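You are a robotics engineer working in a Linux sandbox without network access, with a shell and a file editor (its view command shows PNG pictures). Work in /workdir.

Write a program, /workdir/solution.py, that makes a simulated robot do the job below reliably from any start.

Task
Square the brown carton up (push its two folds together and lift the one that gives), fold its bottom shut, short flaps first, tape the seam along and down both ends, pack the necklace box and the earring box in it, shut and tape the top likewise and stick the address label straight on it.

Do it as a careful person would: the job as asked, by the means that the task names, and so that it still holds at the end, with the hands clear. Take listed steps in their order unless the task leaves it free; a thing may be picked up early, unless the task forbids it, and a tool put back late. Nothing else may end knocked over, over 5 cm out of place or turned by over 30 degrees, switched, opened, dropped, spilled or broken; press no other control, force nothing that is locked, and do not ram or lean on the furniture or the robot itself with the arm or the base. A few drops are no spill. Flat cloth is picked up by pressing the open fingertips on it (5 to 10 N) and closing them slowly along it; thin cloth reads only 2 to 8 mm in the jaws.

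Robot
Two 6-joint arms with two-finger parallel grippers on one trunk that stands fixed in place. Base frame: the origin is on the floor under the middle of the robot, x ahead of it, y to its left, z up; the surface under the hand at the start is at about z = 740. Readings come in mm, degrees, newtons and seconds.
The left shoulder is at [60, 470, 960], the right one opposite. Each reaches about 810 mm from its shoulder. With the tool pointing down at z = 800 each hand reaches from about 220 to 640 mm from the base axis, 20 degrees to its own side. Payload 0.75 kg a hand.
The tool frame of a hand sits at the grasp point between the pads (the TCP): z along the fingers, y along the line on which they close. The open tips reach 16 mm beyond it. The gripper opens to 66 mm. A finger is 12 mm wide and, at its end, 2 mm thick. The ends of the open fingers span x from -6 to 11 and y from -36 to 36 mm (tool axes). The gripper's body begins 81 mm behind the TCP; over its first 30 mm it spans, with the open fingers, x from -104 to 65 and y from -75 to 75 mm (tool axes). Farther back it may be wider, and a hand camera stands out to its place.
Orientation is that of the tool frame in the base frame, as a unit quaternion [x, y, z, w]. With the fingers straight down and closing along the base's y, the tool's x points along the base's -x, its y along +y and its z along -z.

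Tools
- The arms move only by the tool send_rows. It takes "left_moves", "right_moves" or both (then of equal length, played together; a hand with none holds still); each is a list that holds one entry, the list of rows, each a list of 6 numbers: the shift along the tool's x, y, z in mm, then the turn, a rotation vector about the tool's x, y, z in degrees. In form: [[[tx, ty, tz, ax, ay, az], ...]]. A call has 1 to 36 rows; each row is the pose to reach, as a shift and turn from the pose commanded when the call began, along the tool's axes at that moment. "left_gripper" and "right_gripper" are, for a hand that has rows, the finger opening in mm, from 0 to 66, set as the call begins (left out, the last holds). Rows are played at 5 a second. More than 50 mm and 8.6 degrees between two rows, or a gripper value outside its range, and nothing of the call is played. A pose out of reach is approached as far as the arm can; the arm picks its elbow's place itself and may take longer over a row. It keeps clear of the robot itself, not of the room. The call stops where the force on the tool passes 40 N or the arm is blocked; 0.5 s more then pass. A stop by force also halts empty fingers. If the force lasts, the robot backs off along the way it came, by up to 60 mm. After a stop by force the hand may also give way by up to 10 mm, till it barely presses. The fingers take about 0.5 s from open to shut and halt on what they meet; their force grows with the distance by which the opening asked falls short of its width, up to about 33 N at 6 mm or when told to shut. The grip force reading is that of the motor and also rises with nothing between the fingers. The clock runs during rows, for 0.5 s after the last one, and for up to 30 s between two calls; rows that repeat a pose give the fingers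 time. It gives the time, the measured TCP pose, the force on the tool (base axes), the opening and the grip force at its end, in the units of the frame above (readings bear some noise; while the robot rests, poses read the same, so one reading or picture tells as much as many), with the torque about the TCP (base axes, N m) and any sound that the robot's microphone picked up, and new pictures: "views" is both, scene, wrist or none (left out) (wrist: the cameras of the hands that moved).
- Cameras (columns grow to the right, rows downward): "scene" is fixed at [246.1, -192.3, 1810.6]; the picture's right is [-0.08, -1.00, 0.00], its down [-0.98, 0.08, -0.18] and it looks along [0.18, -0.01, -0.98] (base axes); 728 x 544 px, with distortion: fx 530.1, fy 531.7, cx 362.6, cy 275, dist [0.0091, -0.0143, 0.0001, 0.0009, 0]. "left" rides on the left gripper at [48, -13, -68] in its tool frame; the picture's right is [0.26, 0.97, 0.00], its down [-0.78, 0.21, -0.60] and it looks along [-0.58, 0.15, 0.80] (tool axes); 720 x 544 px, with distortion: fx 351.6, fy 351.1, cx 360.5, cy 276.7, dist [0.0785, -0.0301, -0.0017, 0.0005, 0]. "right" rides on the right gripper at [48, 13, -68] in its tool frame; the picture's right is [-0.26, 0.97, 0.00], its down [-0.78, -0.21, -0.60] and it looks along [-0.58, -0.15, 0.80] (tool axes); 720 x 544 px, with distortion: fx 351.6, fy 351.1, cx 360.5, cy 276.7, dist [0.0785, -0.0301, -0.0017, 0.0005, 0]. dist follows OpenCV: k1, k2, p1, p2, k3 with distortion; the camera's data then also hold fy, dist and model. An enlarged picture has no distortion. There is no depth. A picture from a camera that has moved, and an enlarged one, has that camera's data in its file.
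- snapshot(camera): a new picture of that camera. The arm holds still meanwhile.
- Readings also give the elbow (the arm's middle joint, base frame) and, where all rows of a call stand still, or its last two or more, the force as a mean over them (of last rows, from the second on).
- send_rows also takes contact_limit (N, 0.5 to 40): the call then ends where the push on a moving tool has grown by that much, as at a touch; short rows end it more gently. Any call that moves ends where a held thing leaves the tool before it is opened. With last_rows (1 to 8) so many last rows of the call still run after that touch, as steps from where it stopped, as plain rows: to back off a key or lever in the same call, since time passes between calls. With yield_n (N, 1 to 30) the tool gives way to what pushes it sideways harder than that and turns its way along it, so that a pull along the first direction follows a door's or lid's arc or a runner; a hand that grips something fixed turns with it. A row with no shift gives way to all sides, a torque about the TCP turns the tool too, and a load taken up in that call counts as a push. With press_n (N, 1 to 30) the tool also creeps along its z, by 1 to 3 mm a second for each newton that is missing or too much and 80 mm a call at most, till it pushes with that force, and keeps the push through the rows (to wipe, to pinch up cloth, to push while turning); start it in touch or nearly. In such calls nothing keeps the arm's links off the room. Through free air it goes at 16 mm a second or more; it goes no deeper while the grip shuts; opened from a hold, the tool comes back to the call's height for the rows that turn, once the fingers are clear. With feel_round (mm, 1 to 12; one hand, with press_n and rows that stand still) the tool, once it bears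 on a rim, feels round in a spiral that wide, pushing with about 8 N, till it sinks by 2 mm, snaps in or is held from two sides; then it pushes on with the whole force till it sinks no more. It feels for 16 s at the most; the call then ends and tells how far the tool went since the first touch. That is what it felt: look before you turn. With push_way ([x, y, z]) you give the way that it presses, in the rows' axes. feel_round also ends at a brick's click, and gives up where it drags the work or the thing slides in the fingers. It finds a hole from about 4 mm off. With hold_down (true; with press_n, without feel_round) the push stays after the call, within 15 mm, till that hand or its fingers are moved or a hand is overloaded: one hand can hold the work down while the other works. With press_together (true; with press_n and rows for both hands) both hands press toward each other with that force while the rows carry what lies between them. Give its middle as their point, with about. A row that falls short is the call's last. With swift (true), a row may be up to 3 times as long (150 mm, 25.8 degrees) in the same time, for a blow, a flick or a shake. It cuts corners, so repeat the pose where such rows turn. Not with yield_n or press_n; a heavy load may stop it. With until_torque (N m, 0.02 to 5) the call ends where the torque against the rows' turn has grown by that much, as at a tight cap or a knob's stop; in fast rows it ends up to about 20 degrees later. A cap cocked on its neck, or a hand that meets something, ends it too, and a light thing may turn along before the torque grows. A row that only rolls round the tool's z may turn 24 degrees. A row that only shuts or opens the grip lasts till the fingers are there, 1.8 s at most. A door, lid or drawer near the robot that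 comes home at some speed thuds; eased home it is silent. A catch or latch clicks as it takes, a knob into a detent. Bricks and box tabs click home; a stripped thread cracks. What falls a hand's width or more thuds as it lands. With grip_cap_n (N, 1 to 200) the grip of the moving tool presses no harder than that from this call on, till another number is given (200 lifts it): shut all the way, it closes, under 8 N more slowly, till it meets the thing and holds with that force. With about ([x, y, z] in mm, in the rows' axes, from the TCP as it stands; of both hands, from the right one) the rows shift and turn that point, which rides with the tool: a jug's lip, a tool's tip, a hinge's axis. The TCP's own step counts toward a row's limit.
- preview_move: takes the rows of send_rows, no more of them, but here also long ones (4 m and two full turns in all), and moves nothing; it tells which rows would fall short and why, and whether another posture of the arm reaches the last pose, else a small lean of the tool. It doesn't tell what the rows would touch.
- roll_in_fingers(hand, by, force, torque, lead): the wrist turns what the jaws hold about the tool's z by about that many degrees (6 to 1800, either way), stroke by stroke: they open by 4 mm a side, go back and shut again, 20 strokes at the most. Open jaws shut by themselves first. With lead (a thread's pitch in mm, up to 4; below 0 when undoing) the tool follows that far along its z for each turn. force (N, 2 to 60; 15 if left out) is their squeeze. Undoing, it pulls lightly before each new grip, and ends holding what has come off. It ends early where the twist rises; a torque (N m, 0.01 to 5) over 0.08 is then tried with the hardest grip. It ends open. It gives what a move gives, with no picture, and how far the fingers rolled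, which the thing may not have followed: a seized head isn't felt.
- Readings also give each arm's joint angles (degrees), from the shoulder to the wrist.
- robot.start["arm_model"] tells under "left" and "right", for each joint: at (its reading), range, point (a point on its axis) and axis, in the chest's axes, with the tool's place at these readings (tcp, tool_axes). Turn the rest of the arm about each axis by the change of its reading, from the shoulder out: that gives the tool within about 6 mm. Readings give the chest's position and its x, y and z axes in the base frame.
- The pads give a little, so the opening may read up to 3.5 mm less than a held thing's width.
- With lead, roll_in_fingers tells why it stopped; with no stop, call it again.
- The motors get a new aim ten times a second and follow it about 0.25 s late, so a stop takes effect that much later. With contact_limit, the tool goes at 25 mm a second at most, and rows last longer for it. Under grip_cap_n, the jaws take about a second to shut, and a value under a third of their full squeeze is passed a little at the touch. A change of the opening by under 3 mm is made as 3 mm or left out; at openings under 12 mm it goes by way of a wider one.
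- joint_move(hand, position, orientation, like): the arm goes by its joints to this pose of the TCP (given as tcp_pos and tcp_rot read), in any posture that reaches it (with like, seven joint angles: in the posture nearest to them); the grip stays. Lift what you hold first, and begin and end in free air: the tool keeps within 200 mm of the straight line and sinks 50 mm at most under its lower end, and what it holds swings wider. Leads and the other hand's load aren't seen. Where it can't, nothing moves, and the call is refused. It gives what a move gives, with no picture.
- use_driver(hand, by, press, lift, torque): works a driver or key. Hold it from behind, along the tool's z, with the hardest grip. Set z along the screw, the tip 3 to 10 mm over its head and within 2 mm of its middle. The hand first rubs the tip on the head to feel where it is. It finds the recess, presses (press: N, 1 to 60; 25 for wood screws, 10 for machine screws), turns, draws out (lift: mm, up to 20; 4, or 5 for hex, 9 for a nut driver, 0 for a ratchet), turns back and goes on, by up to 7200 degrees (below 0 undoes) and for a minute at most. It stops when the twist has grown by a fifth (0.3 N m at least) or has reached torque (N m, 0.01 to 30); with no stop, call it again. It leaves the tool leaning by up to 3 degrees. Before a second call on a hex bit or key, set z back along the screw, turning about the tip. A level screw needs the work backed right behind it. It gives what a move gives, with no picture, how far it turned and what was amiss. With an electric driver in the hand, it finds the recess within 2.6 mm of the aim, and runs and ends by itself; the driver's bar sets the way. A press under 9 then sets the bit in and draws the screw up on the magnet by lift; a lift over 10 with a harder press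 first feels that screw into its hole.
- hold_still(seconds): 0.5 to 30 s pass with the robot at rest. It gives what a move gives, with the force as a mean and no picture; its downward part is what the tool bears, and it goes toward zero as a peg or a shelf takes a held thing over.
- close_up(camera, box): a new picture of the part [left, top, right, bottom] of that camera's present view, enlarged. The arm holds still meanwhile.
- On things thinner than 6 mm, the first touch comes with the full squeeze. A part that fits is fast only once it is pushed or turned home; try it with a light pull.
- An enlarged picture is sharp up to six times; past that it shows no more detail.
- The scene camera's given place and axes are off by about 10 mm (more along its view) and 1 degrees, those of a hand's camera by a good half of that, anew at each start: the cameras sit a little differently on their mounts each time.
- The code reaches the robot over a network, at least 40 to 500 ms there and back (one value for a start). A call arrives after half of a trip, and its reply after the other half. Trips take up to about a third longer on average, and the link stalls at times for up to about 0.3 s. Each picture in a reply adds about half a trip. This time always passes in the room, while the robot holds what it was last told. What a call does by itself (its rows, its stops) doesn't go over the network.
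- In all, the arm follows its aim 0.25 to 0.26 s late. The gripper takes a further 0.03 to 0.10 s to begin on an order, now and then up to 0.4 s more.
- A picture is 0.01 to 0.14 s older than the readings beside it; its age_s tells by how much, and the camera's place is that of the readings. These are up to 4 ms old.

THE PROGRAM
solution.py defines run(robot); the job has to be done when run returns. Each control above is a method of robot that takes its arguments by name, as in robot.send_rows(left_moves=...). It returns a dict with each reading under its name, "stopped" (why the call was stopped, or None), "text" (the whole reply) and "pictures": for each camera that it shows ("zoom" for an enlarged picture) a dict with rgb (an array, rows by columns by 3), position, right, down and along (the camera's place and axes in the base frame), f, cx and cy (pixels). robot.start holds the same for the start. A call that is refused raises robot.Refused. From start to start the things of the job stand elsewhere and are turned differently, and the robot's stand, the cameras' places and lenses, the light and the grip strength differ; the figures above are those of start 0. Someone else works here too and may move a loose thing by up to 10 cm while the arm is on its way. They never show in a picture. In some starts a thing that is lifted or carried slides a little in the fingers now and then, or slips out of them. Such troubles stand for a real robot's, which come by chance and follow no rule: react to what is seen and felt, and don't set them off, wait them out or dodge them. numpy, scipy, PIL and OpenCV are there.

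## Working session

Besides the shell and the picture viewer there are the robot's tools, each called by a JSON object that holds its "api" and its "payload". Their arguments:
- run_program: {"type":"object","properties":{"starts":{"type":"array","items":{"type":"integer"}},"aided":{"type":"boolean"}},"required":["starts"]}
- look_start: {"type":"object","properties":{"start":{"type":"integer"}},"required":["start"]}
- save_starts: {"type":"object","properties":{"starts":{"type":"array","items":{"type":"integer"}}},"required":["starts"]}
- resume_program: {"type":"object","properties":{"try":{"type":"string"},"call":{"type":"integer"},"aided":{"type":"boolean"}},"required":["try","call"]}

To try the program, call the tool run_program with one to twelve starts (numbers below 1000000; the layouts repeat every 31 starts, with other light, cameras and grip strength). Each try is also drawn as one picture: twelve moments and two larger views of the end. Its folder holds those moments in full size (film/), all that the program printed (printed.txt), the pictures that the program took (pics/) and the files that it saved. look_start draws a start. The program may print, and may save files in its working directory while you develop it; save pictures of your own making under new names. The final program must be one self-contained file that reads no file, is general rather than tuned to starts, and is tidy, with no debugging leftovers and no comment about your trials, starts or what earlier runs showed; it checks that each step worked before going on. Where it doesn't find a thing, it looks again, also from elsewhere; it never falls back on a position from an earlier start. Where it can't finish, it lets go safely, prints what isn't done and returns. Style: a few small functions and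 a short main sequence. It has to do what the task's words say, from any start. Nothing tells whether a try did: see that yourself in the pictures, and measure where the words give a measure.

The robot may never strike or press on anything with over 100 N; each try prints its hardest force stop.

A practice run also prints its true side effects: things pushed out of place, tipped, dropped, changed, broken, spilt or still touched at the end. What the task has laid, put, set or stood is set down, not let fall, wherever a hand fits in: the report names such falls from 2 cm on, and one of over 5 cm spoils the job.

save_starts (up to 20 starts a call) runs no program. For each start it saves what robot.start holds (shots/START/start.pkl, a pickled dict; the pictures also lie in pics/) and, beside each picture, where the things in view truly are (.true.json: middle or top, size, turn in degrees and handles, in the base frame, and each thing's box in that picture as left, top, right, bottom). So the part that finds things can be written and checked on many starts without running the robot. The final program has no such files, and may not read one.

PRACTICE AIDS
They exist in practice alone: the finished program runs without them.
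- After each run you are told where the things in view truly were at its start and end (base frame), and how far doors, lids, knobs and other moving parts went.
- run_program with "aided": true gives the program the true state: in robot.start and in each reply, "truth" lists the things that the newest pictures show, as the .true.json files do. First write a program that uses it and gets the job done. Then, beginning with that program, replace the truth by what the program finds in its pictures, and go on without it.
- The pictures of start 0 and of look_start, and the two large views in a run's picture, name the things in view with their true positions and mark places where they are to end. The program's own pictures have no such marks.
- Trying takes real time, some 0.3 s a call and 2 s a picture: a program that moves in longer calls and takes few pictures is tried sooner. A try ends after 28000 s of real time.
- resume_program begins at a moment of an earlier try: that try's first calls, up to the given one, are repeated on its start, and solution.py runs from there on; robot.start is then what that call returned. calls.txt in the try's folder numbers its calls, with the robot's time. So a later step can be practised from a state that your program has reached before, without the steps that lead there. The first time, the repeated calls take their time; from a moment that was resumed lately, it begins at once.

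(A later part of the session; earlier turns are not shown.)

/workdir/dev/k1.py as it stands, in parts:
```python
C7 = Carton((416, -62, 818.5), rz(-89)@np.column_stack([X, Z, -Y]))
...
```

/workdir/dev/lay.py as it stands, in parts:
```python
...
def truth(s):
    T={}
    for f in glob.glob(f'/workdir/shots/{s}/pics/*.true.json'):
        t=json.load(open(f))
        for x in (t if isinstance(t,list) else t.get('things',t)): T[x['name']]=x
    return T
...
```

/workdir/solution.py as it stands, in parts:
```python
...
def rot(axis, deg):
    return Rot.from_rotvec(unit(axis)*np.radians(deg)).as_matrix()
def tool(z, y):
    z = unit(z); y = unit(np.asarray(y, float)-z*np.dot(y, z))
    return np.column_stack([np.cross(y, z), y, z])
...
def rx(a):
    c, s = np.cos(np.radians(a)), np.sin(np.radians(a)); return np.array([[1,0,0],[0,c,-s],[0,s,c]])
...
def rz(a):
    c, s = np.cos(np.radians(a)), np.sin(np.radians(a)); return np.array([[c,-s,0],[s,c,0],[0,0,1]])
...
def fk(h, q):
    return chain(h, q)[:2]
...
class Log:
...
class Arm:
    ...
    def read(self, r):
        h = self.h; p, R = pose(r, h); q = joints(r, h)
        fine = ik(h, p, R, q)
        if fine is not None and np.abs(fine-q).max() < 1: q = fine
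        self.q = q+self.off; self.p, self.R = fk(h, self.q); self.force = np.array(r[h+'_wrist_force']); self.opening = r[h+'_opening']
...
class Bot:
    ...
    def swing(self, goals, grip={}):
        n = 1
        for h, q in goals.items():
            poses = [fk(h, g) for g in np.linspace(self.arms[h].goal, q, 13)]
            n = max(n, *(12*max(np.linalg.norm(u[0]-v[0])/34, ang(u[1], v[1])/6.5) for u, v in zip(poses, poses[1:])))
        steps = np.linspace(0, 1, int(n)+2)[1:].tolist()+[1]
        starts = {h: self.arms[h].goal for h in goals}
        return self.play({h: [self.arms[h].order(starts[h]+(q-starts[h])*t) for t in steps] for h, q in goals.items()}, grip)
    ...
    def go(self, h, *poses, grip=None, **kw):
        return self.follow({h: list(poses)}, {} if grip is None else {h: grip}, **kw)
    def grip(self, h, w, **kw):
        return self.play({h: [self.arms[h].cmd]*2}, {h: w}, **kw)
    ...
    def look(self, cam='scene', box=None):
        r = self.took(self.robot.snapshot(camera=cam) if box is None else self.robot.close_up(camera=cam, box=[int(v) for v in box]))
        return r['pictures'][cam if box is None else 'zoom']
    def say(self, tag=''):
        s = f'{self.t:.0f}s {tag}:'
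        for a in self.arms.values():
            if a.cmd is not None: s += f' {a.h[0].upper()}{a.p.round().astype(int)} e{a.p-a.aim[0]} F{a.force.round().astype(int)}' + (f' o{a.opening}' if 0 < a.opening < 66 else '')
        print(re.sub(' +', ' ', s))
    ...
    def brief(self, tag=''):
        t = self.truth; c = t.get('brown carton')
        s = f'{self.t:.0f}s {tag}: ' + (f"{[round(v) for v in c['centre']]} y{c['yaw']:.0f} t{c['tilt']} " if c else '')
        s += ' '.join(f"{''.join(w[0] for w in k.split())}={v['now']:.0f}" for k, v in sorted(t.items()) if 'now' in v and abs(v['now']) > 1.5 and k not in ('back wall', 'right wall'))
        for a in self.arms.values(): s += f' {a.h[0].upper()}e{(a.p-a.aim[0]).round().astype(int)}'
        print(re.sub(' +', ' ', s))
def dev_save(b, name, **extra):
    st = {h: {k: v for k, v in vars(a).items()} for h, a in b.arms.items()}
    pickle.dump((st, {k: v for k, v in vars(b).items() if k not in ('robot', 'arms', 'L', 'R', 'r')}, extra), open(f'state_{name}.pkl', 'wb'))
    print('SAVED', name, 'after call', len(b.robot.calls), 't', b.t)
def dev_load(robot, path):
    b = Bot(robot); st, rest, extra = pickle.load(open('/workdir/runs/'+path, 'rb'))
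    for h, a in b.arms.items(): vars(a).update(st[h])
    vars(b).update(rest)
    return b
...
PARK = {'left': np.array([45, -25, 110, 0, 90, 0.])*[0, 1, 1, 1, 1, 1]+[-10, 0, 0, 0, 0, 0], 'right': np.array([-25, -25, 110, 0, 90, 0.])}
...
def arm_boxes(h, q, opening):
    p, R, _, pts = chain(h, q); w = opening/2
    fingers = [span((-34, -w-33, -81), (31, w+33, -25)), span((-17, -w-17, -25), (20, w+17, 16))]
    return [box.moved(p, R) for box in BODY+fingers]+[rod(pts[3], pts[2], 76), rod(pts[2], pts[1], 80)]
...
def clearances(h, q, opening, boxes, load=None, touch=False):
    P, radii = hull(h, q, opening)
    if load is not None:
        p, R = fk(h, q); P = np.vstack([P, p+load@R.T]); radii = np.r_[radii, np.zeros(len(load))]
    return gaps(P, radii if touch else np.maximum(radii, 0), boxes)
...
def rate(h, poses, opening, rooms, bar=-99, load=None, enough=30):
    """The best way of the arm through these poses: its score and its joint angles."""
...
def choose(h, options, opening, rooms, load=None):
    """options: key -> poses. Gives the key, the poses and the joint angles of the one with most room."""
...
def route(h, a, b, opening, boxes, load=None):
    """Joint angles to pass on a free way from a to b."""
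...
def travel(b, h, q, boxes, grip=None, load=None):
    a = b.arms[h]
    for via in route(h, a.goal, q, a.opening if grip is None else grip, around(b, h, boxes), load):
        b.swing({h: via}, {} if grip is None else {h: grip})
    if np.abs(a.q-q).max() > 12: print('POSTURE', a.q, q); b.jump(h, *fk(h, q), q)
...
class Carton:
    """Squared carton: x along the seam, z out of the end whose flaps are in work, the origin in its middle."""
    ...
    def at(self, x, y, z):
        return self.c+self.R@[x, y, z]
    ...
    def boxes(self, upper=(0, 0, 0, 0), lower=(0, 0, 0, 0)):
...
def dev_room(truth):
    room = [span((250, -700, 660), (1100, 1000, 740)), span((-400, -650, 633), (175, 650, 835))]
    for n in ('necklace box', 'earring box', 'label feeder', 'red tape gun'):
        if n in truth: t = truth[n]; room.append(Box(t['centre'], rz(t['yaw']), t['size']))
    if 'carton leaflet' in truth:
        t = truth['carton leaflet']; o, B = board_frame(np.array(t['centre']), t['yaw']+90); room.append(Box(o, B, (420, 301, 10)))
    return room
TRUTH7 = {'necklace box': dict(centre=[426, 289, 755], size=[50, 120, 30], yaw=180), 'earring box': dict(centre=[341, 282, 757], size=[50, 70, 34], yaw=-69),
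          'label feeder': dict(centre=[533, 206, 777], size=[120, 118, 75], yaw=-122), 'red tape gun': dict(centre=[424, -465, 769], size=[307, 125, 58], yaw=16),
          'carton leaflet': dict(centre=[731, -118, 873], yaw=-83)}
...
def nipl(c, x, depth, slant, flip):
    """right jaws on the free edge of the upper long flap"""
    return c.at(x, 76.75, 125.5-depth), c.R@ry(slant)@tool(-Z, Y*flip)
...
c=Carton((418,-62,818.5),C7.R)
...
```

```bash
cd /workdir; cat dev/col.py dev/k1.py dev/e15.py; cat dev/e16.py
```

```text
import itertools
class Box:
    def __init__(self, centre, R, size):
        self.c, self.R, self.half = np.asarray(centre, float), R, np.asarray(size, float)/2
    def moved(self, p, R):
        return Box(p+R@self.c, R@self.R, self.half*2)
    def skin(self, step=12):
        g = np.stack(np.meshgrid(*[np.linspace(-1, 1, int(2*a/step)+2) for a in self.half]), -1).reshape(-1, 3)
        return self.c+(g[np.abs(g).max(1) > .999]*self.half)@self.R.T
def span(lo, hi):
    return Box(np.add(lo, hi)/2, np.eye(3), np.abs(np.subtract(hi, lo)))
def rod(a, b, width):
    return Box((a+b)/2, tool(b-a, [.1, .2, 1]), (width, width, np.linalg.norm(b-a)))
BODY = [span((-22, -75, -103), (22, 75, -81)), span((-104, -22, -111), (-22, 22, -96)), span((-125, -22, -145), (-22, 22, -111)),
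        span((22, -24, -92), (65, 24, -66)), span((-32, -32, -200), (32, 32, -103))]
BODY_SKIN = np.vstack([box.skin(14) for box in BODY])
FINGER = np.vstack([np.linspace(np.add(a, np.subtract(b, a)*t), np.add(c, np.subtract(d, c)*t), 8) for t in (0, .5, 1)
                    for a, b, c, d in (((-1, 0, 16), (9, 0, 16), (-34, 4, -62), (31, 4, -62)), ((-1, 2, 16), (9, 2, 16), (-34, 33, -62), (31, 33, -62)))])
def hull(h, q, opening):
    """Balls that cover the hand and the arm. The fingertips may touch, so theirs have a radius below zero."""
    p, R, _, pts = chain(h, q)
    finger = FINGER+[0, opening/2, 0]; slack = -18*np.clip((finger[:, 2]+50)/66, 0, 1)
    arm = np.vstack([np.linspace(pts[3], pts[2], 9), np.linspace(pts[2], pts[1], 7)[1:5]])
    hand = p+np.vstack([finger, finger*[1, -1, 1], BODY_SKIN])@R.T
    return np.vstack([hand, arm]), np.r_[slack, slack, np.zeros(len(BODY_SKIN)), np.full(len(arm), 42)]
def arm_boxes(h, q, opening):
    p, R, _, pts = chain(h, q); w = opening/2
    fingers = [span((-34, -w-33, -81), (31, w+33, -25)), span((-17, -w-17, -25), (20, w+17, 16))]
    return [box.moved(p, R) for box in BODY+fingers]+[rod(pts[3], pts[2], 76), rod(pts[2], pts[1], 80)]
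def gaps(P, radii, boxes):
    R = np.hstack([b.R for b in boxes]); shift = np.concatenate([b.c@b.R for b in boxes]); half = np.concatenate([b.half for b in boxes])
    d = (np.abs(P@R-shift)-half).reshape(len(P), -1, 3); out = np.maximum(d, 0)
    depth = np.minimum(np.maximum(np.maximum(d[..., 0], d[..., 1]), d[..., 2]), 0)
    return (np.sqrt(np.einsum('ijk,ijk->ij', out, out))+depth-radii[:, None]).min(0)
def clearances(h, q, opening, boxes, load=None, touch=False):
    P, radii = hull(h, q, opening)
    if load is not None:
        p, R = fk(h, q); P = np.vstack([P, p+load@R.T]); radii = np.r_[radii, np.zeros(len(load))]
    return gaps(P, radii if touch else np.maximum(radii, 0), boxes)
def clearance(h, q, opening, boxes, load=None):
    return clearances(h, q, opening, boxes, load, True).min()
def joint_margin(q):
    return min((q-LO).min(), (HI-q).min(), q[2]-12)
def trace(h, poses, q):
    qs = []
    for last, pose_ in zip(poses[:1]+poses, poses):
        parts = 1+int(ang(last[1], pose_[1])/15)
        for k in range(parts):
            new = ik(h, *(pose_ if k == parts-1 else between(last, pose_, (k+1)/parts)), q)
            if new is None or joint_margin(new) < 2 or new[4]*np.sign(q[4]) < 12 or np.abs(new-q).max() > 60: return None
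            q = new
        qs.append(q)
    return qs
def rate(h, poses, opening, rooms, bar=-99, load=None, enough=30):
    """The best way of the arm through these poses: its score and its joint angles."""
    best = (bar, None)
    for first in ik_all(h, *poses[0]):
        qs = trace(h, poses, first)
        if qs is None: continue
        cost = max(max(0, 20-joint_margin(q))*.6+max(0, 25-abs(q[4]))*.5 for q in qs)+.03*np.abs(np.diff(qs, axis=0)).sum()+.02*abs(first[3])
        score = enough-cost
        for q, room in list(zip(qs, rooms))[::-1]:
            if score <= best[0]: break
            score = min(score, clearance(h, q, opening, room, load)-cost)
        if score > best[0]: best = (score, qs)
    return best
def choose(h, options, opening, rooms, load=None):
    """options: key -> poses. Gives the key, the poses and the joint angles of the one with most room."""
    best = (-25, None, None)
    for key, poses in options.items():
        score, qs = rate(h, poses, opening, rooms if isinstance(rooms[0], list) else [rooms]*len(poses), best[0], load)
        if qs: best = (score, key, qs)
    if best[1] is None: raise RuntimeError(f'the {h} hand has no way')
    print('   choose', h, np.round(best[1], 1), 'score', round(best[0]), best[2][0].round(), best[2][-1].round())
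    return best[1], options[best[1]], best[2]
SWEEP = np.array([10, 9, 7, 3.5, 3.5, 2.5])
def route(h, a, b, opening, boxes, load=None):
    """Joint angles to pass on a free way from a to b."""
    ends = [(q, clearances(h, q, opening, boxes, load)-3) for q in (a, b)]
    def free(u, v):
        for t in sorted(np.linspace(0, 1, int(np.abs(v-u)@SWEEP/30)+2)[1:], key=lambda t: abs(t-.6)):
            q = u+(v-u)*t; need = np.minimum(25, np.minimum(*(gap+np.abs(q-end)@SWEEP*.04 for end, gap in ends)))
            if (clearances(h, q, opening, boxes, load) < need).any(): return False
        return True
    def raised(q, dz):
        p, R = fk(h, q); up = ik(h, p+dz*Z, R, q)
        return up if up is not None and joint_margin(up) > 2 and np.abs(up-q).max() < 60 else np.clip(q-[0, dz/8, 0, 0, 0, 0], LO+2, HI-2)
    for via in [[]]+[[raised(q, dz) for q in qs] for dz in (60, 130, 220) for qs in ((a,), (b,), (a, b))]:
        if all(free(u, v) for u, v in zip([a]+via, via+[b])): return via+[b]
    rng = np.random.default_rng(0); trees = [[a]], [[b]]
    nearest = lambda tree, q: min(tree, key=lambda way: np.abs(way[-1]-q)@SWEEP)
    for k in range(1500):
        aim = np.clip(a+(b-a)*rng.random()+rng.normal(size=6)*[25, 25, 25, 40, 35, 40]-[0, 15, 0, 0, 0, 0], LO+3, HI-3)
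        way = nearest(trees[k % 2], aim); step = aim-way[-1]
        q = way[-1]+step*min(1, rng.choice([60, 200, 500])/(np.abs(step)@SWEEP))
        if not free(way[-1], q): continue
        trees[k % 2].append(way+[q]); rest = nearest(trees[1-k % 2], q)
        if free(q, rest[-1]):
            way = (way+[q]+rest[::-1])[::1-2*(k % 2)]; short = []
            while len(way) > 1:
                way = way[next(i for i in range(len(way)-1, 0, -1) if i == 1 or free(way[0], way[i])):]; short.append(way[0])
            return short
    raise RuntimeError(f'the {h} arm has no free way')
def other(h): return 'left' if h == 'right' else 'right'
def around(b, h, boxes):
    a = b.arms[other(h)]
    return boxes+arm_boxes(a.h, a.goal, a.opening)
def travel(b, h, q, boxes, grip=None, load=None):
    a = b.arms[h]
    for via in route(h, a.goal, q, a.opening if grip is None else grip, around(b, h, boxes), load):
        b.swing({h: via}, {} if grip is None else {h: grip})
    if np.abs(a.q-q).max() > 12: print('POSTURE', a.q, q); b.jump(h, *fk(h, q), q)
def aimed(heading, dip, roll=0):
    """Tool that points along heading, dipped; without roll it closes level and its block is up."""
    return rz(heading)@ry(dip-90)@DOWN@rz(roll)
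def finger_at(P, R, y=0):
    return np.asarray(P, float)-R@[4, y, 16], R

LONG, WIDE, TALL, FLAP, CARD = 210, 150, 101, 75, 3.5
class Carton:
    """Squared carton: x along the seam, z out of the end whose flaps are in work, the origin in its middle."""
    def __init__(self, centre, R):
        self.c, self.R = np.asarray(centre, float), R
    def at(self, x, y, z):
        return self.c+self.R@[x, y, z]
    def flap(self, side, end, angle):
        """Middle of the hinge, way to the free edge and outward normal. side: 0, 2 short flaps; 1, 3 long ones."""
        out = rz(90*side)@X; short = side % 2 == 0; s, c = np.sin(np.radians(angle)), np.cos(np.radians(angle))
        hinge = out*(LONG if short else WIDE)/2+Z*end*(TALL/2-CARD*short)
        return self.at(*hinge), self.R@(Z*end*c-out*s), self.R@(Z*end*s+out*c)
    def boxes(self, upper=(0, 0, 0, 0), lower=(0, 0, 0, 0)):
        parts = []
        for side in range(4):
            out = rz(90*side)@X; deep, wide = (LONG, WIDE) if side % 2 == 0 else (WIDE, LONG)
            parts.append(Box(self.at(*out*(deep+CARD)/2), self.R@rz(90*side), (CARD, wide, TALL)))
            for end, angles in ((1, upper), (-1, lower)):
                if angles[side] is None: continue
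                hinge, way, normal = self.flap(side, end, angles[side])
                parts.append(Box(hinge+way*FLAP/2+normal*CARD/2, np.column_stack([normal, np.cross(way, normal), way]), (CARD, wide, FLAP)))
        return parts
def dev_room(truth):
    room = [span((250, -700, 660), (1100, 1000, 740)), span((-400, -650, 633), (175, 650, 835))]
    for n in ('necklace box', 'earring box', 'label feeder', 'red tape gun'):
        if n in truth: t = truth[n]; room.append(Box(t['centre'], rz(t['yaw']), t['size']))
    if 'carton leaflet' in truth:
        t = truth['carton leaflet']; o, B = board_frame(np.array(t['centre']), t['yaw']+90); room.append(Box(o, B, (420, 301, 10)))
    return room
TRUTH7 = {'necklace box': dict(centre=[426, 289, 755], size=[50, 120, 30], yaw=180), 'earring box': dict(centre=[341, 282, 757], size=[50, 70, 34], yaw=-69),
          'label feeder': dict(centre=[533, 206, 777], size=[120, 118, 75], yaw=-122), 'red tape gun': dict(centre=[424, -465, 769], size=[307, 125, 58], yaw=16),
          'carton leaflet': dict(centre=[731, -118, 873], yaw=-83)}
def over(yaw): return rz(yaw)@DOWN
C7 = Carton((416, -62, 818.5), rz(-89)@np.column_stack([X, Z, -Y]))
def chuck(c, y, z, x, tilt, flip):
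    """right hand, open, tips along the carton's y"""
    R = c.R@rot(Y, -tilt)@tool(-X, Y*flip)
    return finger_at(c.at(x, y, z), R)
def turned(c, pivot, deg, lift):
    Q = rot(c.R[:, 0], deg)
    return Carton(pivot+Q@(c.c-pivot)+lift*Z, Q@c.R)
def jaw(c, h, y, z, squeeze, tilt, flip):
    """open hand against an end wall, tips along the carton's y, wrist toward +z by tilt"""
    s = SIDE[h]
    return finger_at(c.at(-s*(108.5-squeeze), y, z), c.R@rot(Y, s*tilt)@tool(s*X, Y*flip))
def nip(c, h, y, depth, dip, flip):
    """jaws on the free edge of a short flap"""
    return c.at(-SIDE[h]*106.75, y, 122-depth), c.R@rx(-dip)@tool(-Z, X*flip)
def nipl(c, x, depth, slant, flip):
    """right jaws on the free edge of the upper long flap"""
    return c.at(x, 76.75, 125.5-depth), c.R@ry(slant)@tool(-Z, Y*flip)
def rolled(c, deg, shift):
    return Carton(c.c+shift, rot(c.R[:, 0], -deg)@c.R)
def tipping(c, shift, swirl):
    return [Carton(c.c+shift*d/90+l*Z, rz(swirl*np.sin(np.radians(2*d)))@rot(c.R[:, 0], -d)@c.R) for d, l in ((0,0),(10,45),(25,80),(45,95),(65,90),(90,70),(90,46))]
c=Carton((418,-62,818.5),C7.R)
shift=np.array([-18,52,0.])
opts={(x,t,f,w):[nipl(c,x,-30,t,f)]+[nipl(s,x,10,t,f) for s in tipping(c,shift,w)] for x in (10,35,60) for t in (42,50,58) for f in (1,-1) for w in (0,15,30)}
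rooms=[dev_room(TRUTH7)+c.boxes()]*2+[dev_room(TRUTH7)]*6
def run(robot):
    robot=Log(robot); b=dev_load(robot,'034_start7/state_over.pkl')
    room=dev_room(TRUTH7)+c.boxes()
    def rep(t): b.look(); b.brief(t)
    b.swing({'left':PARK['left']})
    key,poses,qs=choose('right',opts,30,rooms); steps=tipping(c,shift,0); travel(b,'right',qs[0],room,30)
    b.go('right',poses[1],speed=10); b.grip('right',0); rep('grip'); b.say()
    b.go('right',*poses[2:5],speed=12); rep(45)
    b.go('right',*poses[5:7],speed=12); rep(90)
    b.go('right',poses[7],speed=6); rep('down')
    dev_save(b,'standheld')
    b.grip('right',30); rep('loose')
    b.go('right',nipl(steps[-1],key[0],-40,*key[1:3]),speed=10); rep('free')
    print(steps[-1].c,{k:v['centre'] for k,v in b.truth.items() if 'wall' in k})
    dev_save(b,'stand')
def run(robot):
    robot=Log(robot); b=dev_load(robot,'019_start7/state_up.pkl')
    o=np.array([416,-61,740.]); C=rz(-89); ex,ey=C[:,0],C[:,1]
    P=lambda x,y,z:o+C@[x,y,z]
    RR=lean(-ex,27,-ex)
    tl=lambda x,z,y=0,l=42:finger_at(P(x,-30+y,z),lean(ex,l,ex))
    tr=lambda x,z,y=0:(P(x,-30+y,z)-RR@[4,-33,16],RR)
    def arc(th,down): return tr(105+(150-down)*np.cos(np.radians(th)),3.5+(150-down)*np.sin(np.radians(th)))
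    def rep(t): b.look(); b.brief(t)
    b.go('right',arc(89,7)); b.go('left',tl(-130,10),tl(-230,130))
    for t in (100,110,120,130,140):
        b.go('right',arc(t,7),speed=8); rep(t)
    b.robot.hold_still(seconds=5); rep('held')
    b.go('right',arc(130,4),arc(120,3),arc(110,2),speed=8); rep('110')
    p,R=arc(110,2); b.go('right',(p+30*Z,R),speed=8); rep('off')
    b.go('right',(p+70*Z+60*ex,R)); rep('off')
    b.robot.hold_still(seconds=20); rep('later')
    dev_save(b,'over')
```

View /workdir/dev/leaf.png

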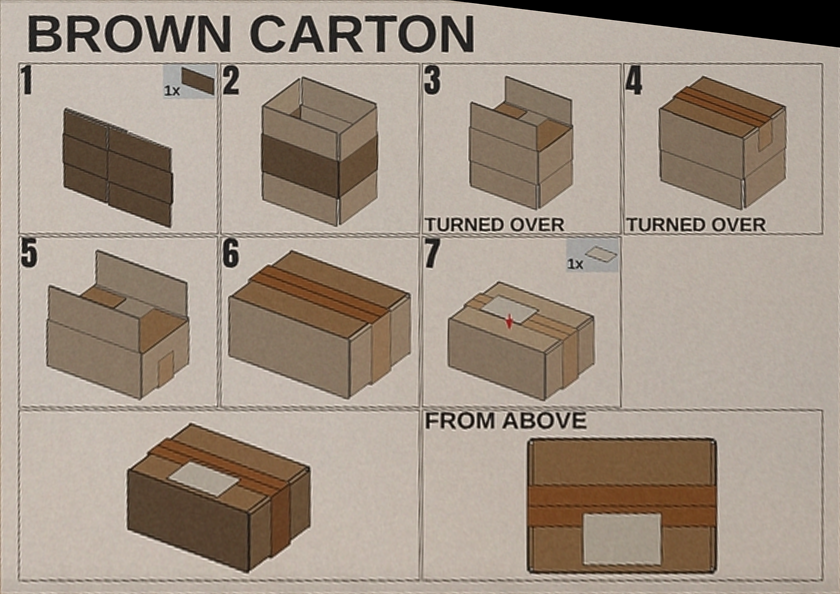

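```bash
cd /workdir; cat dev/e17.py; echo ------; cat dev/e8.py; echo ------; cat dev/e11.py; cat show; ls runs | tail -20
```

```text
def run(robot):
    robot=Log(robot); b=dev_load(robot,'040_start7/state_pinch.pkl')
    c=C7; keys={'left':(25,1),'right':(35,-1)}; pivot=c.at(0,15,0)
    def both(ss,sq,**kw): b.follow({h:[jaw(s,h,15,0,sq,*keys[h]) for s in ss] for h in SIDE},**kw)
    both([turned(c,pivot,0,80)],5,speed=10)
    for d in [15,30,36]+list(np.arange(39,70,1.5)):
        both([turned(c,pivot,-d,80)],5,speed=10,turn=2.5)
        b.look(); t=b.truth; cc=t['brown carton']
        print(d,cc['centre'],cc['yaw'],cc['tilt'],t['left wall']['now'],b.L.q-b.L.goal,b.R.q-b.R.goal,b.L.opening,b.R.opening)
        if d==39: b.look('left'); b.look('right')
        if cc['centre'][2]<800: break
------
def run(robot):
    robot=Log(robot); b=dev_load(robot,'017_start7/state_ready.pkl')
    o=np.array([415,-60,740.]); C=rz(-89); ex,ey=C[:,0],C[:,1]
    P=lambda x,y,z:o+C@[x,y,z]
    RL=lean(ex,42,ex); RR=lean(-ex,27,-ex)
    tl=lambda x,z,y=0:(P(x,-30+y,z)-RL@[4,0,16],RL)
    tr=lambda x,z,y=0:(P(x,-30+y,z)-RR@[4,-33,16],RR)
    def arc(th,push): return tr(105+150*np.cos(np.radians(th))-push,3.5+150*np.sin(np.radians(th)))
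    b.follow({'left':[tl(-114,0),tl(-109,0)],'right':[tr(268,8.5),tr(260,8.5)]},speed=5); b.settle('right',tol=.7)
    b.follow({'left':[tl(-104,-1),tl(-94,-1,-7)],'right':[tr(253,8.5),tr(243,8.5,-4)]},speed=3); b.say()
    b.follow({'left':[tl(-94,-1,-7)]*3,'right':[arc(t,14) for t in (5,10,15)]},speed=4); b.say(); b.look(); b.state()
    b.follow({'left':[tl(-106+l,-1,-l*.6) for l in (10,8,6)],'right':[arc(t,p) for t,p in ((22,12),(30,9),(40,6))]},speed=8); b.say(); b.look(); b.state()
    b.go('right',*[arc(t,5) for t in (50,60)],speed=10); b.say(); b.look(); b.state()
    b.go('right',*[arc(t,3) for t in (70,80,89)],speed=10); b.say(); b.look(); b.state(); b.look('right')
    dev_save(b,'up')
    for t in (80,70,55):
        b.go('right',arc(t,-2),speed=10); b.say(t); b.look(); b.state()
    b.look('right'); b.look('left')
------
def over(yaw): return rz(yaw)@DOWN
def gun_now(b):
    b.look(); t=b.truth['red tape gun']; a=b.R
    c=np.array(t['centre']); h=np.array(t['handles'][0])
    print('  gun',c,h,t['yaw'],t['tilt'],'in tool: centre',a.R.T@(c-a.p),'handle',a.R.T@(h-a.p),'F',a.force.round(),'e',a.p-a.aim[0],round(ang(a.R,a.aim[1]),1),a.opening)
def run(robot):
    robot=Log(robot); b=dev_load(robot,'010_start7/state_cal.pkl')
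    G=lambda x,y,z:np.array([424,-465,740.])+rz(16)@[x,y,z]
    def at(i,lam):
        v=ry(i)@[-238,0,29]; R=rz(16)@ry(-lam)@DOWN
        return G(148+v[0],-18,v[2])-R@[4,0,8],R
    p,R=at(0,0)
    b.swing({'right':upright('right',p+100*Z,R)},{'right':66}); b.go('right',(p,R)); b.settle('right'); b.grip('right',0); b.grip('right',0); gun_now(b)
    for i,lam in ((15,20),(30,55),(42,80),(52,80),(62,80)):
        b.go('right',at(i,lam),speed=12,turn=4); gun_now(b)
    p,R=at(62,80); b.go('right',(p+50*Z,R),speed=10); gun_now(b)
    R2=rz(16)@ry(-50)@DOWN; b.go('right',(p+110*Z,R2),speed=10,turn=3); gun_now(b)
    dev_save(b,'hang')
#!/usr/bin/env python3
import sys,glob,cv2
sys.path.insert(0,'/workdir')
from mont import mont
run=glob.glob('/workdir/runs/'+sys.argv[1]+'*')[0]; sel=sys.argv[2] if len(sys.argv)>2 else ':'; cols=int(sys.argv[3]) if len(sys.argv)>3 else 2; sc=float(sys.argv[4]) if len(sys.argv)>4 else 1
fs=sorted(glob.glob(run+'/pics/*.png'))
fs=eval('fs[%s]'%sel) if ':' in sel else [fs[int(i)] for i in sel.split(',')]
ims=[]
for f in fs:
    im=cv2.resize(cv2.imread(f),None,fx=sc,fy=sc,interpolation=cv2.INTER_AREA); cv2.putText(im,f.split('/')[-1][:-4],(4,16),0,.55,(0,255,255),2); ims.append(im)
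cv2.imwrite('/workdir/pics/a.png',mont(ims,cols)); print(len(fs),'pictures')
026_start7
027_start7
028_start7
029_start7
030_start7
031_start7
032_start7
033_start7
034_start7
035_start7
036_start7
037_start7
038_start7
039_start7
040_start7
041_start7
042_start7
043_start7
044_start7
045_start7
```

```bash
cd /workdir; ./mk k1 e15; cat > /tmp/t1.py <<'E'
exec(open('/workdir/solution.py').read())
st,rest,_=pickle.load(open('runs/034_start7/state_over.pkl','rb'))
room=dev_room(TRUTH7)+c.boxes()+arm_boxes('left',PARK['left'],0)
t=time.time(); key,poses,qs=choose('right',opts,30,rooms); print(time.time()-t)
a=st['right']['goal']; print(a,qs[0],PARK)
for q in (a,qs[0]): print(clearances('right',q,30,room).round())
for t in np.linspace(0,1,11):
    q=a+(qs[0]-a)*t; g=clearances('right',q,30,room); print(q.round(),fk('right',q)[0].round(),g.min().round(),g.argmin())
E
python3 /tmp/t1.py
```

```text
   choose right [35 50 -1 30] score -12 [ 70.  29. 145.  19. -84. -92.] [  33.   32.   72. -129.  -56.  100.]
0.4179098606109619
[34.1 10.7 95.5 25.8 60.8 22.9] [ 70.2  29.  145.1  19.3 -84.4 -92. ] {'left': array([-10., -25., 110.,   0.,  90.,   0.]), 'right': array([-25., -25., 110.,   0.,  90.,   0.])}
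[220. 178. 415. 433. 341. 262. 288.  67.  67. 100.  63.  64. 100. 192. 192. 206. 216. 217. 230. 569. 626. 629. 617. 614. 606. 622. 616. 634.]
[ 83.   6. 358. 352. 333. 206. 388.  99.  32. 196.  89.  18. 189. 159. 129. 228. 158. 101. 232. 577. 641. 647. 610. 623. 593. 599. 614. 525.]
[34. 11. 96. 26. 61. 23.] [ 392. -154.  982.] 63.0 10
[ 38.  13. 100.  25.  46.  11.] [ 398. -131.  948.] 28.0 10
[ 41.  14. 105.  25.  32.  -0.] [ 401. -112.  919.] -1.0 10
[ 45.  16. 110.  24.  17. -12.] [399. -98. 895.] -1.0 10
[ 49.  18. 115.  23.   3. -23.] [393. -88. 877.] -2.0 11
[ 52.  20. 120.  23. -12. -35.] [382. -81. 866.] -1.0 11
[ 56.  22. 125.  22. -26. -46.] [367. -78. 860.] -2.0 8
[ 59.  23. 130.  21. -41. -57.] [347. -78. 861.] -2.0 11
[ 63.  25. 135.  21. -55. -69.] [323. -82. 867.] -2.0 8
[ 67.  27. 140.  20. -70. -80.] [295. -89. 879.] -1.0 11
[ 70.  29. 145.  19. -84. -92.] [ 263. -100.  895.] 6.0 1
```

```bash
cd /workdir; cat >> dev/k1.py <<'E'
def nips(c, lean_, flip, y=55, z=108):
    """right jaws on the right short flap, from above and from its free end"""
    return c.at(106.75, y, z), c.R@rx(lean_)@tool(-Y, X*flip)
def tipped(c, to, yaw):
    out=[]
    for d, l in ((0,0),(10,40),(25,70),(45,85),(65,85),(90,70),(90,46)):
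        out.append(Carton(np.r_[c.c[:2]+(np.array(to)-c.c[:2])*d/90, c.c[2]+l], rz(yaw*d/90)@rot(c.R[:,0],-d)@c.R))
    return out
def back(p, d): return p[0]-d*p[1][:,2], p[1]
E
./mk k1; cat > /tmp/t1.py <<'E'
exec(open('/workdir/solution.py').read())
c=Carton((418,-62,818.5),C7.R)
print(nips(c,60,1))
rooms=[dev_room(TRUTH7)+c.boxes()]*2+[dev_room(TRUTH7)]*6
for to in ((400,-130),(400,-50),(450,-130)):
  for yaw in (0,30):
    for a0 in (55,65,75,85):
      for f in (1,-1):
        poses=[back(nips(c,a0,f),45)]+[nips(s,a0,f) for s in tipped(c,to,yaw)]
        s,qs=rate('right',poses,30,rooms)
        if qs: print(to,yaw,a0,f,round(s),qs[0].round(),qs[-1].round())
E
python3 /tmp/t1.py
```

```text
(array([ 311.9, -170.6,  873.5]), array([[ 0.5,  0. ,  0.9],
       [ 0. , -1. ,  0. ],
       [ 0.9,  0. , -0.5]]))
(400, -130) 0 65 1 -47 [ 84.  16. 132. -82.  65. -35.] [  26.   39.   51.   11.  112. -153.]
(400, -130) 0 65 -1 -16 [ 84.  16. 132. -82.  65. 145.] [ 26.  39.  51.  11. 112.  27.]
(400, -130) 0 75 1 -59 [ 87.  24. 133. -87.  75. -25.] [  28.   31.   62.    7.  100. -153.]
(400, -130) 0 75 -1 -11 [ 87.  24. 133. -87.  75. 155.] [ 28.  31.  62.   7. 100.  27.]
(400, -130) 0 85 1 -81 [ 88.  32. 131. -91.  84. -17.] [  30.   24.   73.    2.   87. -152.]
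(400, -130) 0 85 -1 -28 [ 88.  32. 131. -91.  84. 163.] [30. 24. 73.  2. 87. 28.]
(400, -130) 30 85 -1 -32 [ 88.  32. 131. -91.  84. 163.] [32. 40. 45.  0. 99.  1.]
(400, -50) 0 75 1 -65 [ 87.  24. 133. -87.  75. -25.] [  35.   43.   41.    9.  108. -144.]
(400, -50) 0 75 -1 -15 [ 87.  24. 133. -87.  75. 155.] [ 35.  43.  41.   9. 108.  36.]
(400, -50) 0 85 1 -81 [ 88.  32. 131. -91.  84. -17.] [  37.   35.   55.    3.   94. -144.]
(400, -50) 0 85 -1 -28 [ 88.  32. 131. -91.  84. 163.] [37. 35. 55.  3. 94. 36.]
(450, -130) 0 75 1 -68 [ 87.  24. 133. -87.  75. -25.] [  25.   45.   39.    6.  110. -154.]
(450, -130) 0 75 -1 -18 [ 87.  24. 133. -87.  75. 155.] [ 25.  45.  39.   6. 110.  26.]
(450, -130) 0 85 1 -82 [ 88.  32. 131. -91.  84. -17.] [  27.   35.   55.    2.   94. -154.]
(450, -130) 0 85 -1 -29 [ 88.  32. 131. -91.  84. 163.] [27. 35. 55.  2. 94. 26.]
```

```bash
cd /workdir; cat > /tmp/t1.py <<'E'
exec(open('/workdir/solution.py').read())
c=Carton((418,-62,818.5),C7.R)
rooms=[dev_room(TRUTH7)+c.boxes()]*2+[dev_room(TRUTH7)]*6
for a0 in (65,75):
    poses=[back(nips(c,a0,-1),45)]+[nips(s,a0,-1) for s in tipped(c,(400,-130),0)]
    s,qs=rate('right',poses,30,rooms)
    for q,room in zip(qs,rooms):
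        g=clearances('right',q,30,room,touch=True); print(q.round(),g.min().round(),g.argmin(), np.sort(g)[1].round(), np.argsort(g)[1])
E
python3 /tmp/t1.py
```

```text
[ 84.  16. 132. -82.  65. 145.] 28.0 1 29.0 11
[ 77.  20. 131. -90.  61. 148.] 8.0 11 24.0 8
[ 71.   5. 128. -74.  54. 122.] 98.0 1 177.0 0
[ 61.  -3. 118. -45.  53.  85.] 174.0 1 244.0 0
[ 47.   1.  99. -16.  67.  51.] 183.0 1 278.0 5
[36. 14. 78.  0. 88. 35.] 175.0 1 260.0 5
[ 26.  39.  46.  12. 117.  28.] 148.0 1 189.0 6
[ 26.  39.  51.  11. 112.  27.] 148.0 1 177.0 6
[ 87.  24. 133. -87.  75. 155.] 8.0 1 33.0 11
[ 79.  26. 131. -95.  71. 157.] 10.0 11 24.0 8
[ 75.   9. 131. -85.  61. 135.] 84.0 1 161.0 0
[ 65.  -3. 123. -60.  53. 100.] 159.0 1 237.0 0
[ 51.  -2. 106. -27.  59.  60.] 184.0 1 278.0 0
[38.  9. 86. -6. 77. 38.] 179.0 1 268.0 5
[ 28.  31.  58.   7. 104.  28.] 158.0 1 212.0 6
[ 28.  31.  62.   7. 100.  27.] 158.0 1 200.0 6
```

```bash
cd /workdir; cat > /tmp/t1.py <<'E'
exec(open('/workdir/solution.py').read())
room=dev_room({})
for x,y,yaw in ((418,-62,-89),(460,-62,-89),(440,-62,-70),(440,-62,-55),(440,-62,-105)):
  c=Carton((x,y,818.5),rz(yaw)@np.column_stack([X,Z,-Y]))
  rooms=[room+c.boxes()]*2+[room]*6
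  res=[]
  for to in ((400,-130),):
   for fy in (-90,-60):
    for t in (-50,-30,0,20,35,50,60,70):
     for xx in (-40,0,40,70):
      for f in (1,-1):
        poses=[nipl(c,xx,-25,t,f)]+[nipl(s,xx,10,t,f) for s in tipped(c,to,fy-yaw)]
        s,qs=rate('right',poses,30,rooms,-25)
        if qs: res.append((round(s),fy,t,xx,f,qs[0].round(),qs[-1].round()))
  print(x,y,yaw)
  for r in sorted(res,key=lambda r:-r[0])[:4]: print('  ',*r)
E
python3 /tmp/t1.py
```

```text
418 -62 -89
   -9 -90 70 70 1 [ 46.  29. 150. 155.  88. -89.] [ 11.  23. 100.  79.  70.  61.]
   -9 -90 70 70 -1 [ 46.  29. 150. -25. -88. -89.] [  11.   23.  100. -101.  -70.   61.]
   -12 -90 50 40 -1 [ 69.  29. 146.  18. -85. -92.] [  19.   21.   91. -125.  -62.   85.]
   -12 -60 70 70 1 [ 46.  29. 150. 155.  88. -89.] [16. 49. 54. 67. 98. 73.]
460 -62 -89
   2 -90 0 0 -1 [ 83.  41. 106. -97.  86.  57.] [ 39.  40.  44.   0.  96. -51.]
   2 -90 0 40 -1 [ 82.  37. 116. -98.  86.  63.] [ 36.  33.  57.   0.  90. -54.]
   2 -90 0 70 -1 [ 81.  35. 123. -99.  86.  68.] [ 33.  29.  64.   0.  87. -57.]
   0 -90 20 -40 -1 [  81.   39.  112. -117.   76.   64.] [ 37.  35.  56.  16.  77. -55.]
440 -62 -70
   -1 -90 0 0 -1 [  80.   32.  132. -119.   82.   76.] [ 39.  40.  44.   0.  96. -51.]
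   -1 -90 0 40 -1 [  76.   30.  139. -124.   84.   81.] [ 36.  33.  57.   0.  90. -54.]
   -1 -90 0 70 -1 [  71.   29.  144. -128.   86.   85.] [ 33.  29.  64.   0.  87. -57.]
   -4 -90 20 -40 -1 [  75.   31.  136. -144.   79.   82.] [ 37.  35.  56.  16.  77. -55.]
440 -62 -55
   4 -90 35 40 -1 [ 26.  29. 144. -45. -85. -85.] [  24.   21.   83. -145.  -65.  102.]
   2 -90 35 40 1 [ 26.  29. 144. 135.  85. -85.] [ 24.  21.  83.  35.  65. 102.]
   2 -60 35 40 1 [ 26.  29. 144. 135.  85. -85.] [27. 41. 50. 35. 91. 87.]
   1 -60 35 0 1 [ 35.  29. 145. 145.  85. -86.] [31. 41. 50. 35. 89. 90.]
440 -62 -105
   2 -90 20 -40 -1 [ 84.  49.  88. -98.  83.  47.] [ 37.  35.  56.  16.  77. -55.]
   -2 -90 0 0 -1 [ 85.  53.  78. -83.  98.  42.] [ 39.  40.  44.   0.  96. -51.]
   -2 -90 20 0 -1 [ 85.  44.  99. -98.  84.  53.] [ 33.  29.  66.  17.  75. -60.]
   -2 -60 20 -40 -1 [ 84.  49.  88. -98.  83.  47.] [ 40.  44.  39.  20.  93. -78.]
```

```bash
cd /workdir; cat > dev/e18.py <<'E'
c=Carton((418,-62,818.5),C7.R)
steps=tipped(c,(400,-100),0)
opts={(x,t,f):[nipl(c,x,-25,t,f)]+[nipl(s,x,10,t,f) for s in steps] for x in (55,70) for t in (62,70) for f in (1,)}
rooms=[dev_room(TRUTH7)+c.boxes()]*2+[dev_room(TRUTH7)]*6
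def run(robot):
    robot=Log(robot); b=dev_load(robot,'034_start7/state_over.pkl')
    room=dev_room(TRUTH7)+c.boxes()
    def rep(t): b.look(); b.brief(t)
    b.swing({'left':PARK['left']})
    key,poses,qs=choose('right',opts,30,rooms); travel(b,'right',qs[0],room,30)
    b.go('right',poses[1],speed=10); b.grip('right',0); rep('grip'); b.say()
    b.go('right',*poses[2:5],speed=12); rep(45)
    b.go('right',*poses[5:7],speed=12); rep(90)
    b.go('right',poses[7],speed=6); rep('down')
    b.grip('right',30); rep('loose')
    b.go('right',nipl(steps[-1],key[0],-40,*key[1:3]),speed=10); rep('free')
    print(steps[-1].c,{k:v['centre'] for k,v in b.truth.items() if 'wall' in k})
    dev_save(b,'stand')
E
./mk k1 e18; cat > /tmp/t1.py <<'E'
exec(open('/workdir/solution.py').read())
st,rest,_=pickle.load(open('runs/034_start7/state_over.pkl','rb'))
room=dev_room(TRUTH7)+c.boxes()+arm_boxes('left',PARK['left'],0)
key,poses,qs=choose('right',opts,30,rooms)
for q,r in zip(qs,rooms):
    g=clearances('right',q,30,r,touch=True); print(q.round(),g.min().round(),g.argmin(), np.sort(g)[1].round(), np.argsort(g)[1])
t=time.time(); print(route('right',st['right']['goal'],qs[0],30,room),time.time()-t)
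E
python3 /tmp/t1.py
```

```text
   choose right [70 70  1] score -9 [ 46.  29. 150. 155.  88. -89.] [15. 25. 97. 79. 68. 63.]
[ 46.  29. 150. 155.  88. -89.] 23.0 8 25.0 1
[ 39.  29. 145. 148.  85. -87.] 7.0 8 19.0 11
[ 37.  12. 145. 142.  68. -66.] 93.0 1 142.0 0
[ 32.   1. 138. 125.  53. -33.] 154.0 1 180.0 5
[ 25.   0. 125. 101.  51.   9.] 183.0 1 191.0 5
[ 20.   8. 111.  86.  58.  40.] 179.0 1 181.0 5
[15. 23. 95. 78. 69. 67.] 139.0 5 167.0 1
[15. 25. 97. 79. 68. 63.] 117.0 5 161.0 0
[array([ 47.6,  12.6, 137.7,  89.2, 102.7, -76. ]), array([ 45.5,  28.5, 149.7, 154.5,  88.4, -89.2])] 1.7700555324554443
```

{"api": "resume_program", "payload": {"try": "034_start7", "call": 87, "aided": true}}

```text
start 7: the program ran to its end; ended at 251 s after 17 calls; force stops 1, the hardest at 43 N; side effects: none; picture: runs/046_start7/film.png
truly, at the start (base frame, mm): brown carton middle [415.0, -60.0, 742.0], turned -89.0 degrees; necklace box middle [366.0, 119.0, 755.0], turned -120.0 degrees; brown carton inside top [371.0, -61.0, 818.0], turned -89.0 degrees; earring box middle [341.0, 282.0, 757.0], turned -69.0 degrees; address label middle [501.0, 226.0, 815.0], turned -122.0 degrees; label feeder middle [533.0, 206.0, 777.0], turned -122.0 degrees; brown carton left bottom flap middle [330.0, -32.0, 748.0], turned to 0.0 degrees (shut 90.0, open 0.0); brown carton front bottom flap middle [327.0, -62.0, 742.0], turned to 0.0 degrees (shut 90.0, open 0.0); brown carton left wall middle [415.0, -30.0, 748.0], turned to 2.0 degrees (shut 90.0, open 0.0); brown carton back bottom flap middle [330.0, -212.0, 751.0], turned to 0.0 degrees (shut 90.0, open 0.0); brown carton back wall middle [419.0, -210.0, 751.0], turned to 178.0 degrees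 (shut 90.0, open 0.0); brown carton left top flap middle [500.0, -28.0, 748.0], turned to 0.0 degrees (shut 90.0, open 0.0); brown carton front top flap middle [504.0, -58.0, 742.0], turned to 0.0 degrees (shut 90.0, open 0.0); brown carton back top flap middle [508.0, -208.0, 751.0], turned to 0.0 degrees (shut 90.0, open 0.0); duster middle [336.0, 502.0, 760.0], its own corners [[322.0, 521.0, 741.0], [285.0, 430.0, 746.0], [390.0, 440.0, 741.0], [392.0, 612.0, 741.0]], 18% lying open
truly, at the end (base frame, mm): brown carton middle [410.0, -62.0, 866.0], turned -100.0 degrees; necklace box middle [426.0, 289.0, 755.0], turned 180.0 degrees; brown carton inside top [485.0, -75.0, 911.0], turned -100.0 degrees; earring box middle [341.0, 282.0, 757.0], turned -69.0 degrees; address label middle [501.0, 226.0, 815.0], turned -122.0 degrees; brown carton right bottom flap middle [461.0, -195.0, 951.0], turned to -1.3 degrees (shut 90.0, open 0.0); brown carton back bottom flap middle [553.0, -118.0, 955.0], turned to -0.5 degrees (shut 90.0, open 0.0); brown carton front bottom flap middle [410.0, -62.0, 955.0], turned to 0.1 degrees (shut 90.0, open 0.0); brown carton right wall middle [462.0, -195.0, 866.0], turned to 78.6 degrees (shut 90.0, open 0.0); brown carton back wall middle [553.0, -118.0, 866.0], turned to 101.4 degrees (shut 90.0, open 0.0); brown carton left bottom flap middle [501.0, 15.0, 951.0], turned to 0.0 degrees (shut 90.0, open 0.0); brown carton left wall middle [501.0, 15.0, 866.0], turned to 78.6 degrees (shut 90.0, open 0.0); brown carton right top flap middle [461.0, -195.0, 782.0], turned to -0.7 degrees (shut 90.0, open 0.0); brown carton back top flap middle [552.0, -118.0, 778.0], turned to 0.4 degrees (shut 90.0, open 0.0); brown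 carton front top flap middle [410.0, -62.0, 778.0], turned to 1.3 degrees (shut 90.0, open 0.0); brown carton left top flap middle [501.0, 15.0, 782.0], turned to 0.6 degrees (shut 90.0, open 0.0)
truly, parts that move: brown carton left bottom flap turns from 90 (shut) to 0 (open) degrees: 0 at the start, 0 to 0 on the way, 0 at the end; brown carton front bottom flap turns from 90 (shut) to 0 (open) degrees: 0 at the start, 0 to 0.1 on the way, 0.1 at the end; brown carton left wall turns from 90 (shut) to 0 (open) degrees: 2 at the start, 2 to 92 on the way, 78.6 at the end; brown carton back bottom flap turns from 90 (shut) to 0 (open) degrees: 0 at the start, -2.4 to 1.9 on the way, -0.5 at the end; brown carton back wall turns from 90 (shut) to 0 (open) degrees: 178 at the start, 88 to 178 on the way, 101.4 at the end; brown carton left top flap turns from 90 (shut) to 0 (open) degrees: 0 at the start, 0 to 1.3 on the way, 0.6 at the end; brown carton front top flap turns from 90 (shut) to 0 (open) degrees: 0 at the start, 0 to 10.4 on the way, 1.3 at the end; brown carton back top flap turns from 90 (shut) to 0 (open) degrees: 0 at the start, 0 to 0.4 on the way, 0.4 at the end
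   choose right [70 70  1] score -9 [ 46.  29. 150. 155.  88. -89.] [15. 25. 97. 79. 68. 63.]
237s grip: [428, -61, 742] y-85 t0 bbf=2 lw=92 Le[ 3 -2 2] Re[ 0 -3 -2]
237s : L[ 303 510 1086] e[ 3.2 -2.3 2. ] F[ 4 0 -1] R[ 303 -137 893] e[-0.4 -2.5 -2.3] F[-5 -4 9] o2.5
241s 45: [359, -77, 840] y-86 t46 lw=90 Le[ 3 -2 2] Re[-1 0 -4]
244s 90: [377, -71, 857] y-87 t70 bbf=-2 ftf=10 lw=79 Le[ 3 -2 3] Re[ 5 -1 21]
247s down: [382, -74, 862] y-88 t71 bbf=-2 ftf=10 lw=82 Le[ 3 -2 3] Re[11 -5 44]
STOP 247.9 stopped in row 1 (right hand): the force on the tool passed its limit  []
249s loose: [410, -62, 866] y-100 t90 lw=79 Le[ 3 -2 3] Re[ 0 0 -1]
250s free: [410, -62, 866] y-100 t90 lw=79 Le[ 3 -2 3] Re[0 1 0]
[ 400.  -100.   864.5] {'right wall': [462.0, -195.0, 866.0], 'back wall': [553.0, -118.0, 866.0], 'left wall': [501.0, 15.0, 866.0]}
SAVED stand after call 17 t 250.4
```

```bash
cd /workdir; ls runs/046_start7/film | head -20; ./show 046 1:5 2 0.7
```

```text
00_216s.png
01_216s.png
02_230s.png
03_230s.png
04_237s.png
05_241s.png
06_245s.png
07_247s.png
08_249s.png
09_249s.png
10_251s.png
11_251s.png
4 pictures
```

View /workdir/runs/046_start7/film.png

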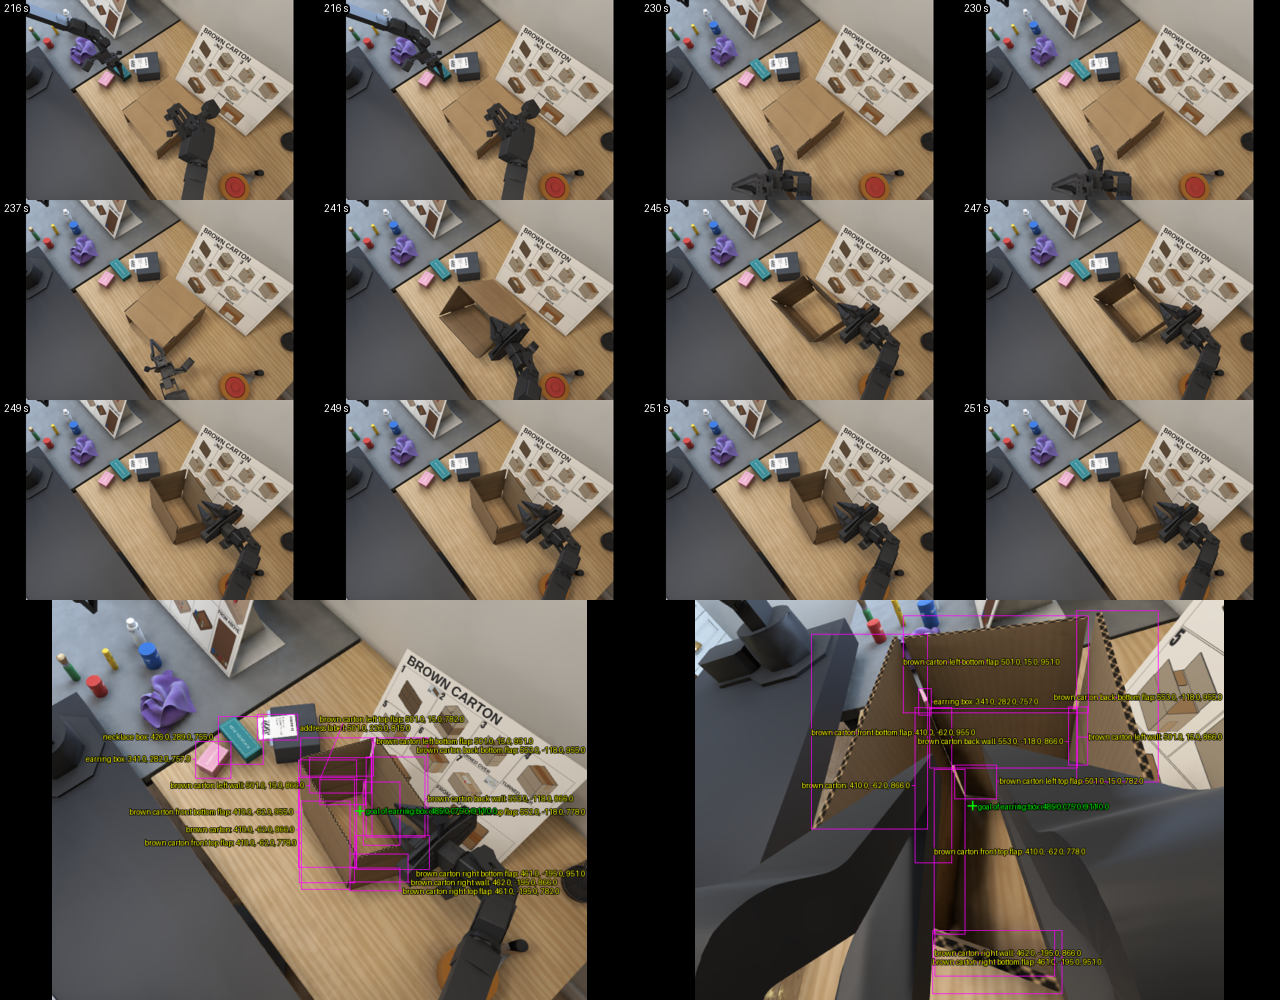

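```bash
cd /workdir; sed -i 's/((0,0),(10,40),(25,70),(45,85),(65,85),(90,70),(90,46))/((0,0),(10,55),(25,100),(45,120),(65,120),(90,100),(90,47))/' dev/k1.py
sed -i 's/for x in (55,70) for t in (62,70) for f in (1,)/for x in (0,15,30) for t in (55,60,65) for f in (1,-1)/; s/nipl(s,x,10,t,f)/nipl(s,x,6,t,f)/; s/(400,-100),0/(400,-110),0/' dev/e18.py
./mk k1 e18; python3 /tmp/t1.py
```

```text
   choose right [30 65 -1] score -17 [ 57.  29. 145.  -9. -84. -89.] [  20.   25.   93. -106.  -63.   71.]
[ 57.  29. 145.  -9. -84. -89.] 8.0 8 9.0 11
[ 51.  30. 141. -15. -81. -87.] -1.0 11 -0.0 8
[ 48.   9. 141. -22. -58. -70.] 96.0 1 158.0 0
[ 42.  -4. 133. -47. -37. -32.] 179.0 1 237.0 0
[ 33.  -3. 118. -86. -38.  24.] 184.0 1 281.0 5
[  26.    5.  104. -104.  -50.   56.] 181.0 1 271.0 5
[  20.   21.   88. -110.  -66.   80.] 169.0 1 247.0 5
[  20.   25.   93. -106.  -63.   71.] 165.0 1 208.0 5Traceback (most recent call last):
  File "/tmp/t1.py", line 7, in <module>
    t=time.time(); print(route('right',st['right']['goal'],qs[0],30,room),time.time()-t)
                         ~~~~~^^^^^^^^^^^^^^^^^^^^^^^^^^^^^^^^^^^^^^^^^^^
  File "<string>", line 457, in route
RuntimeError: the right arm has no free way
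```

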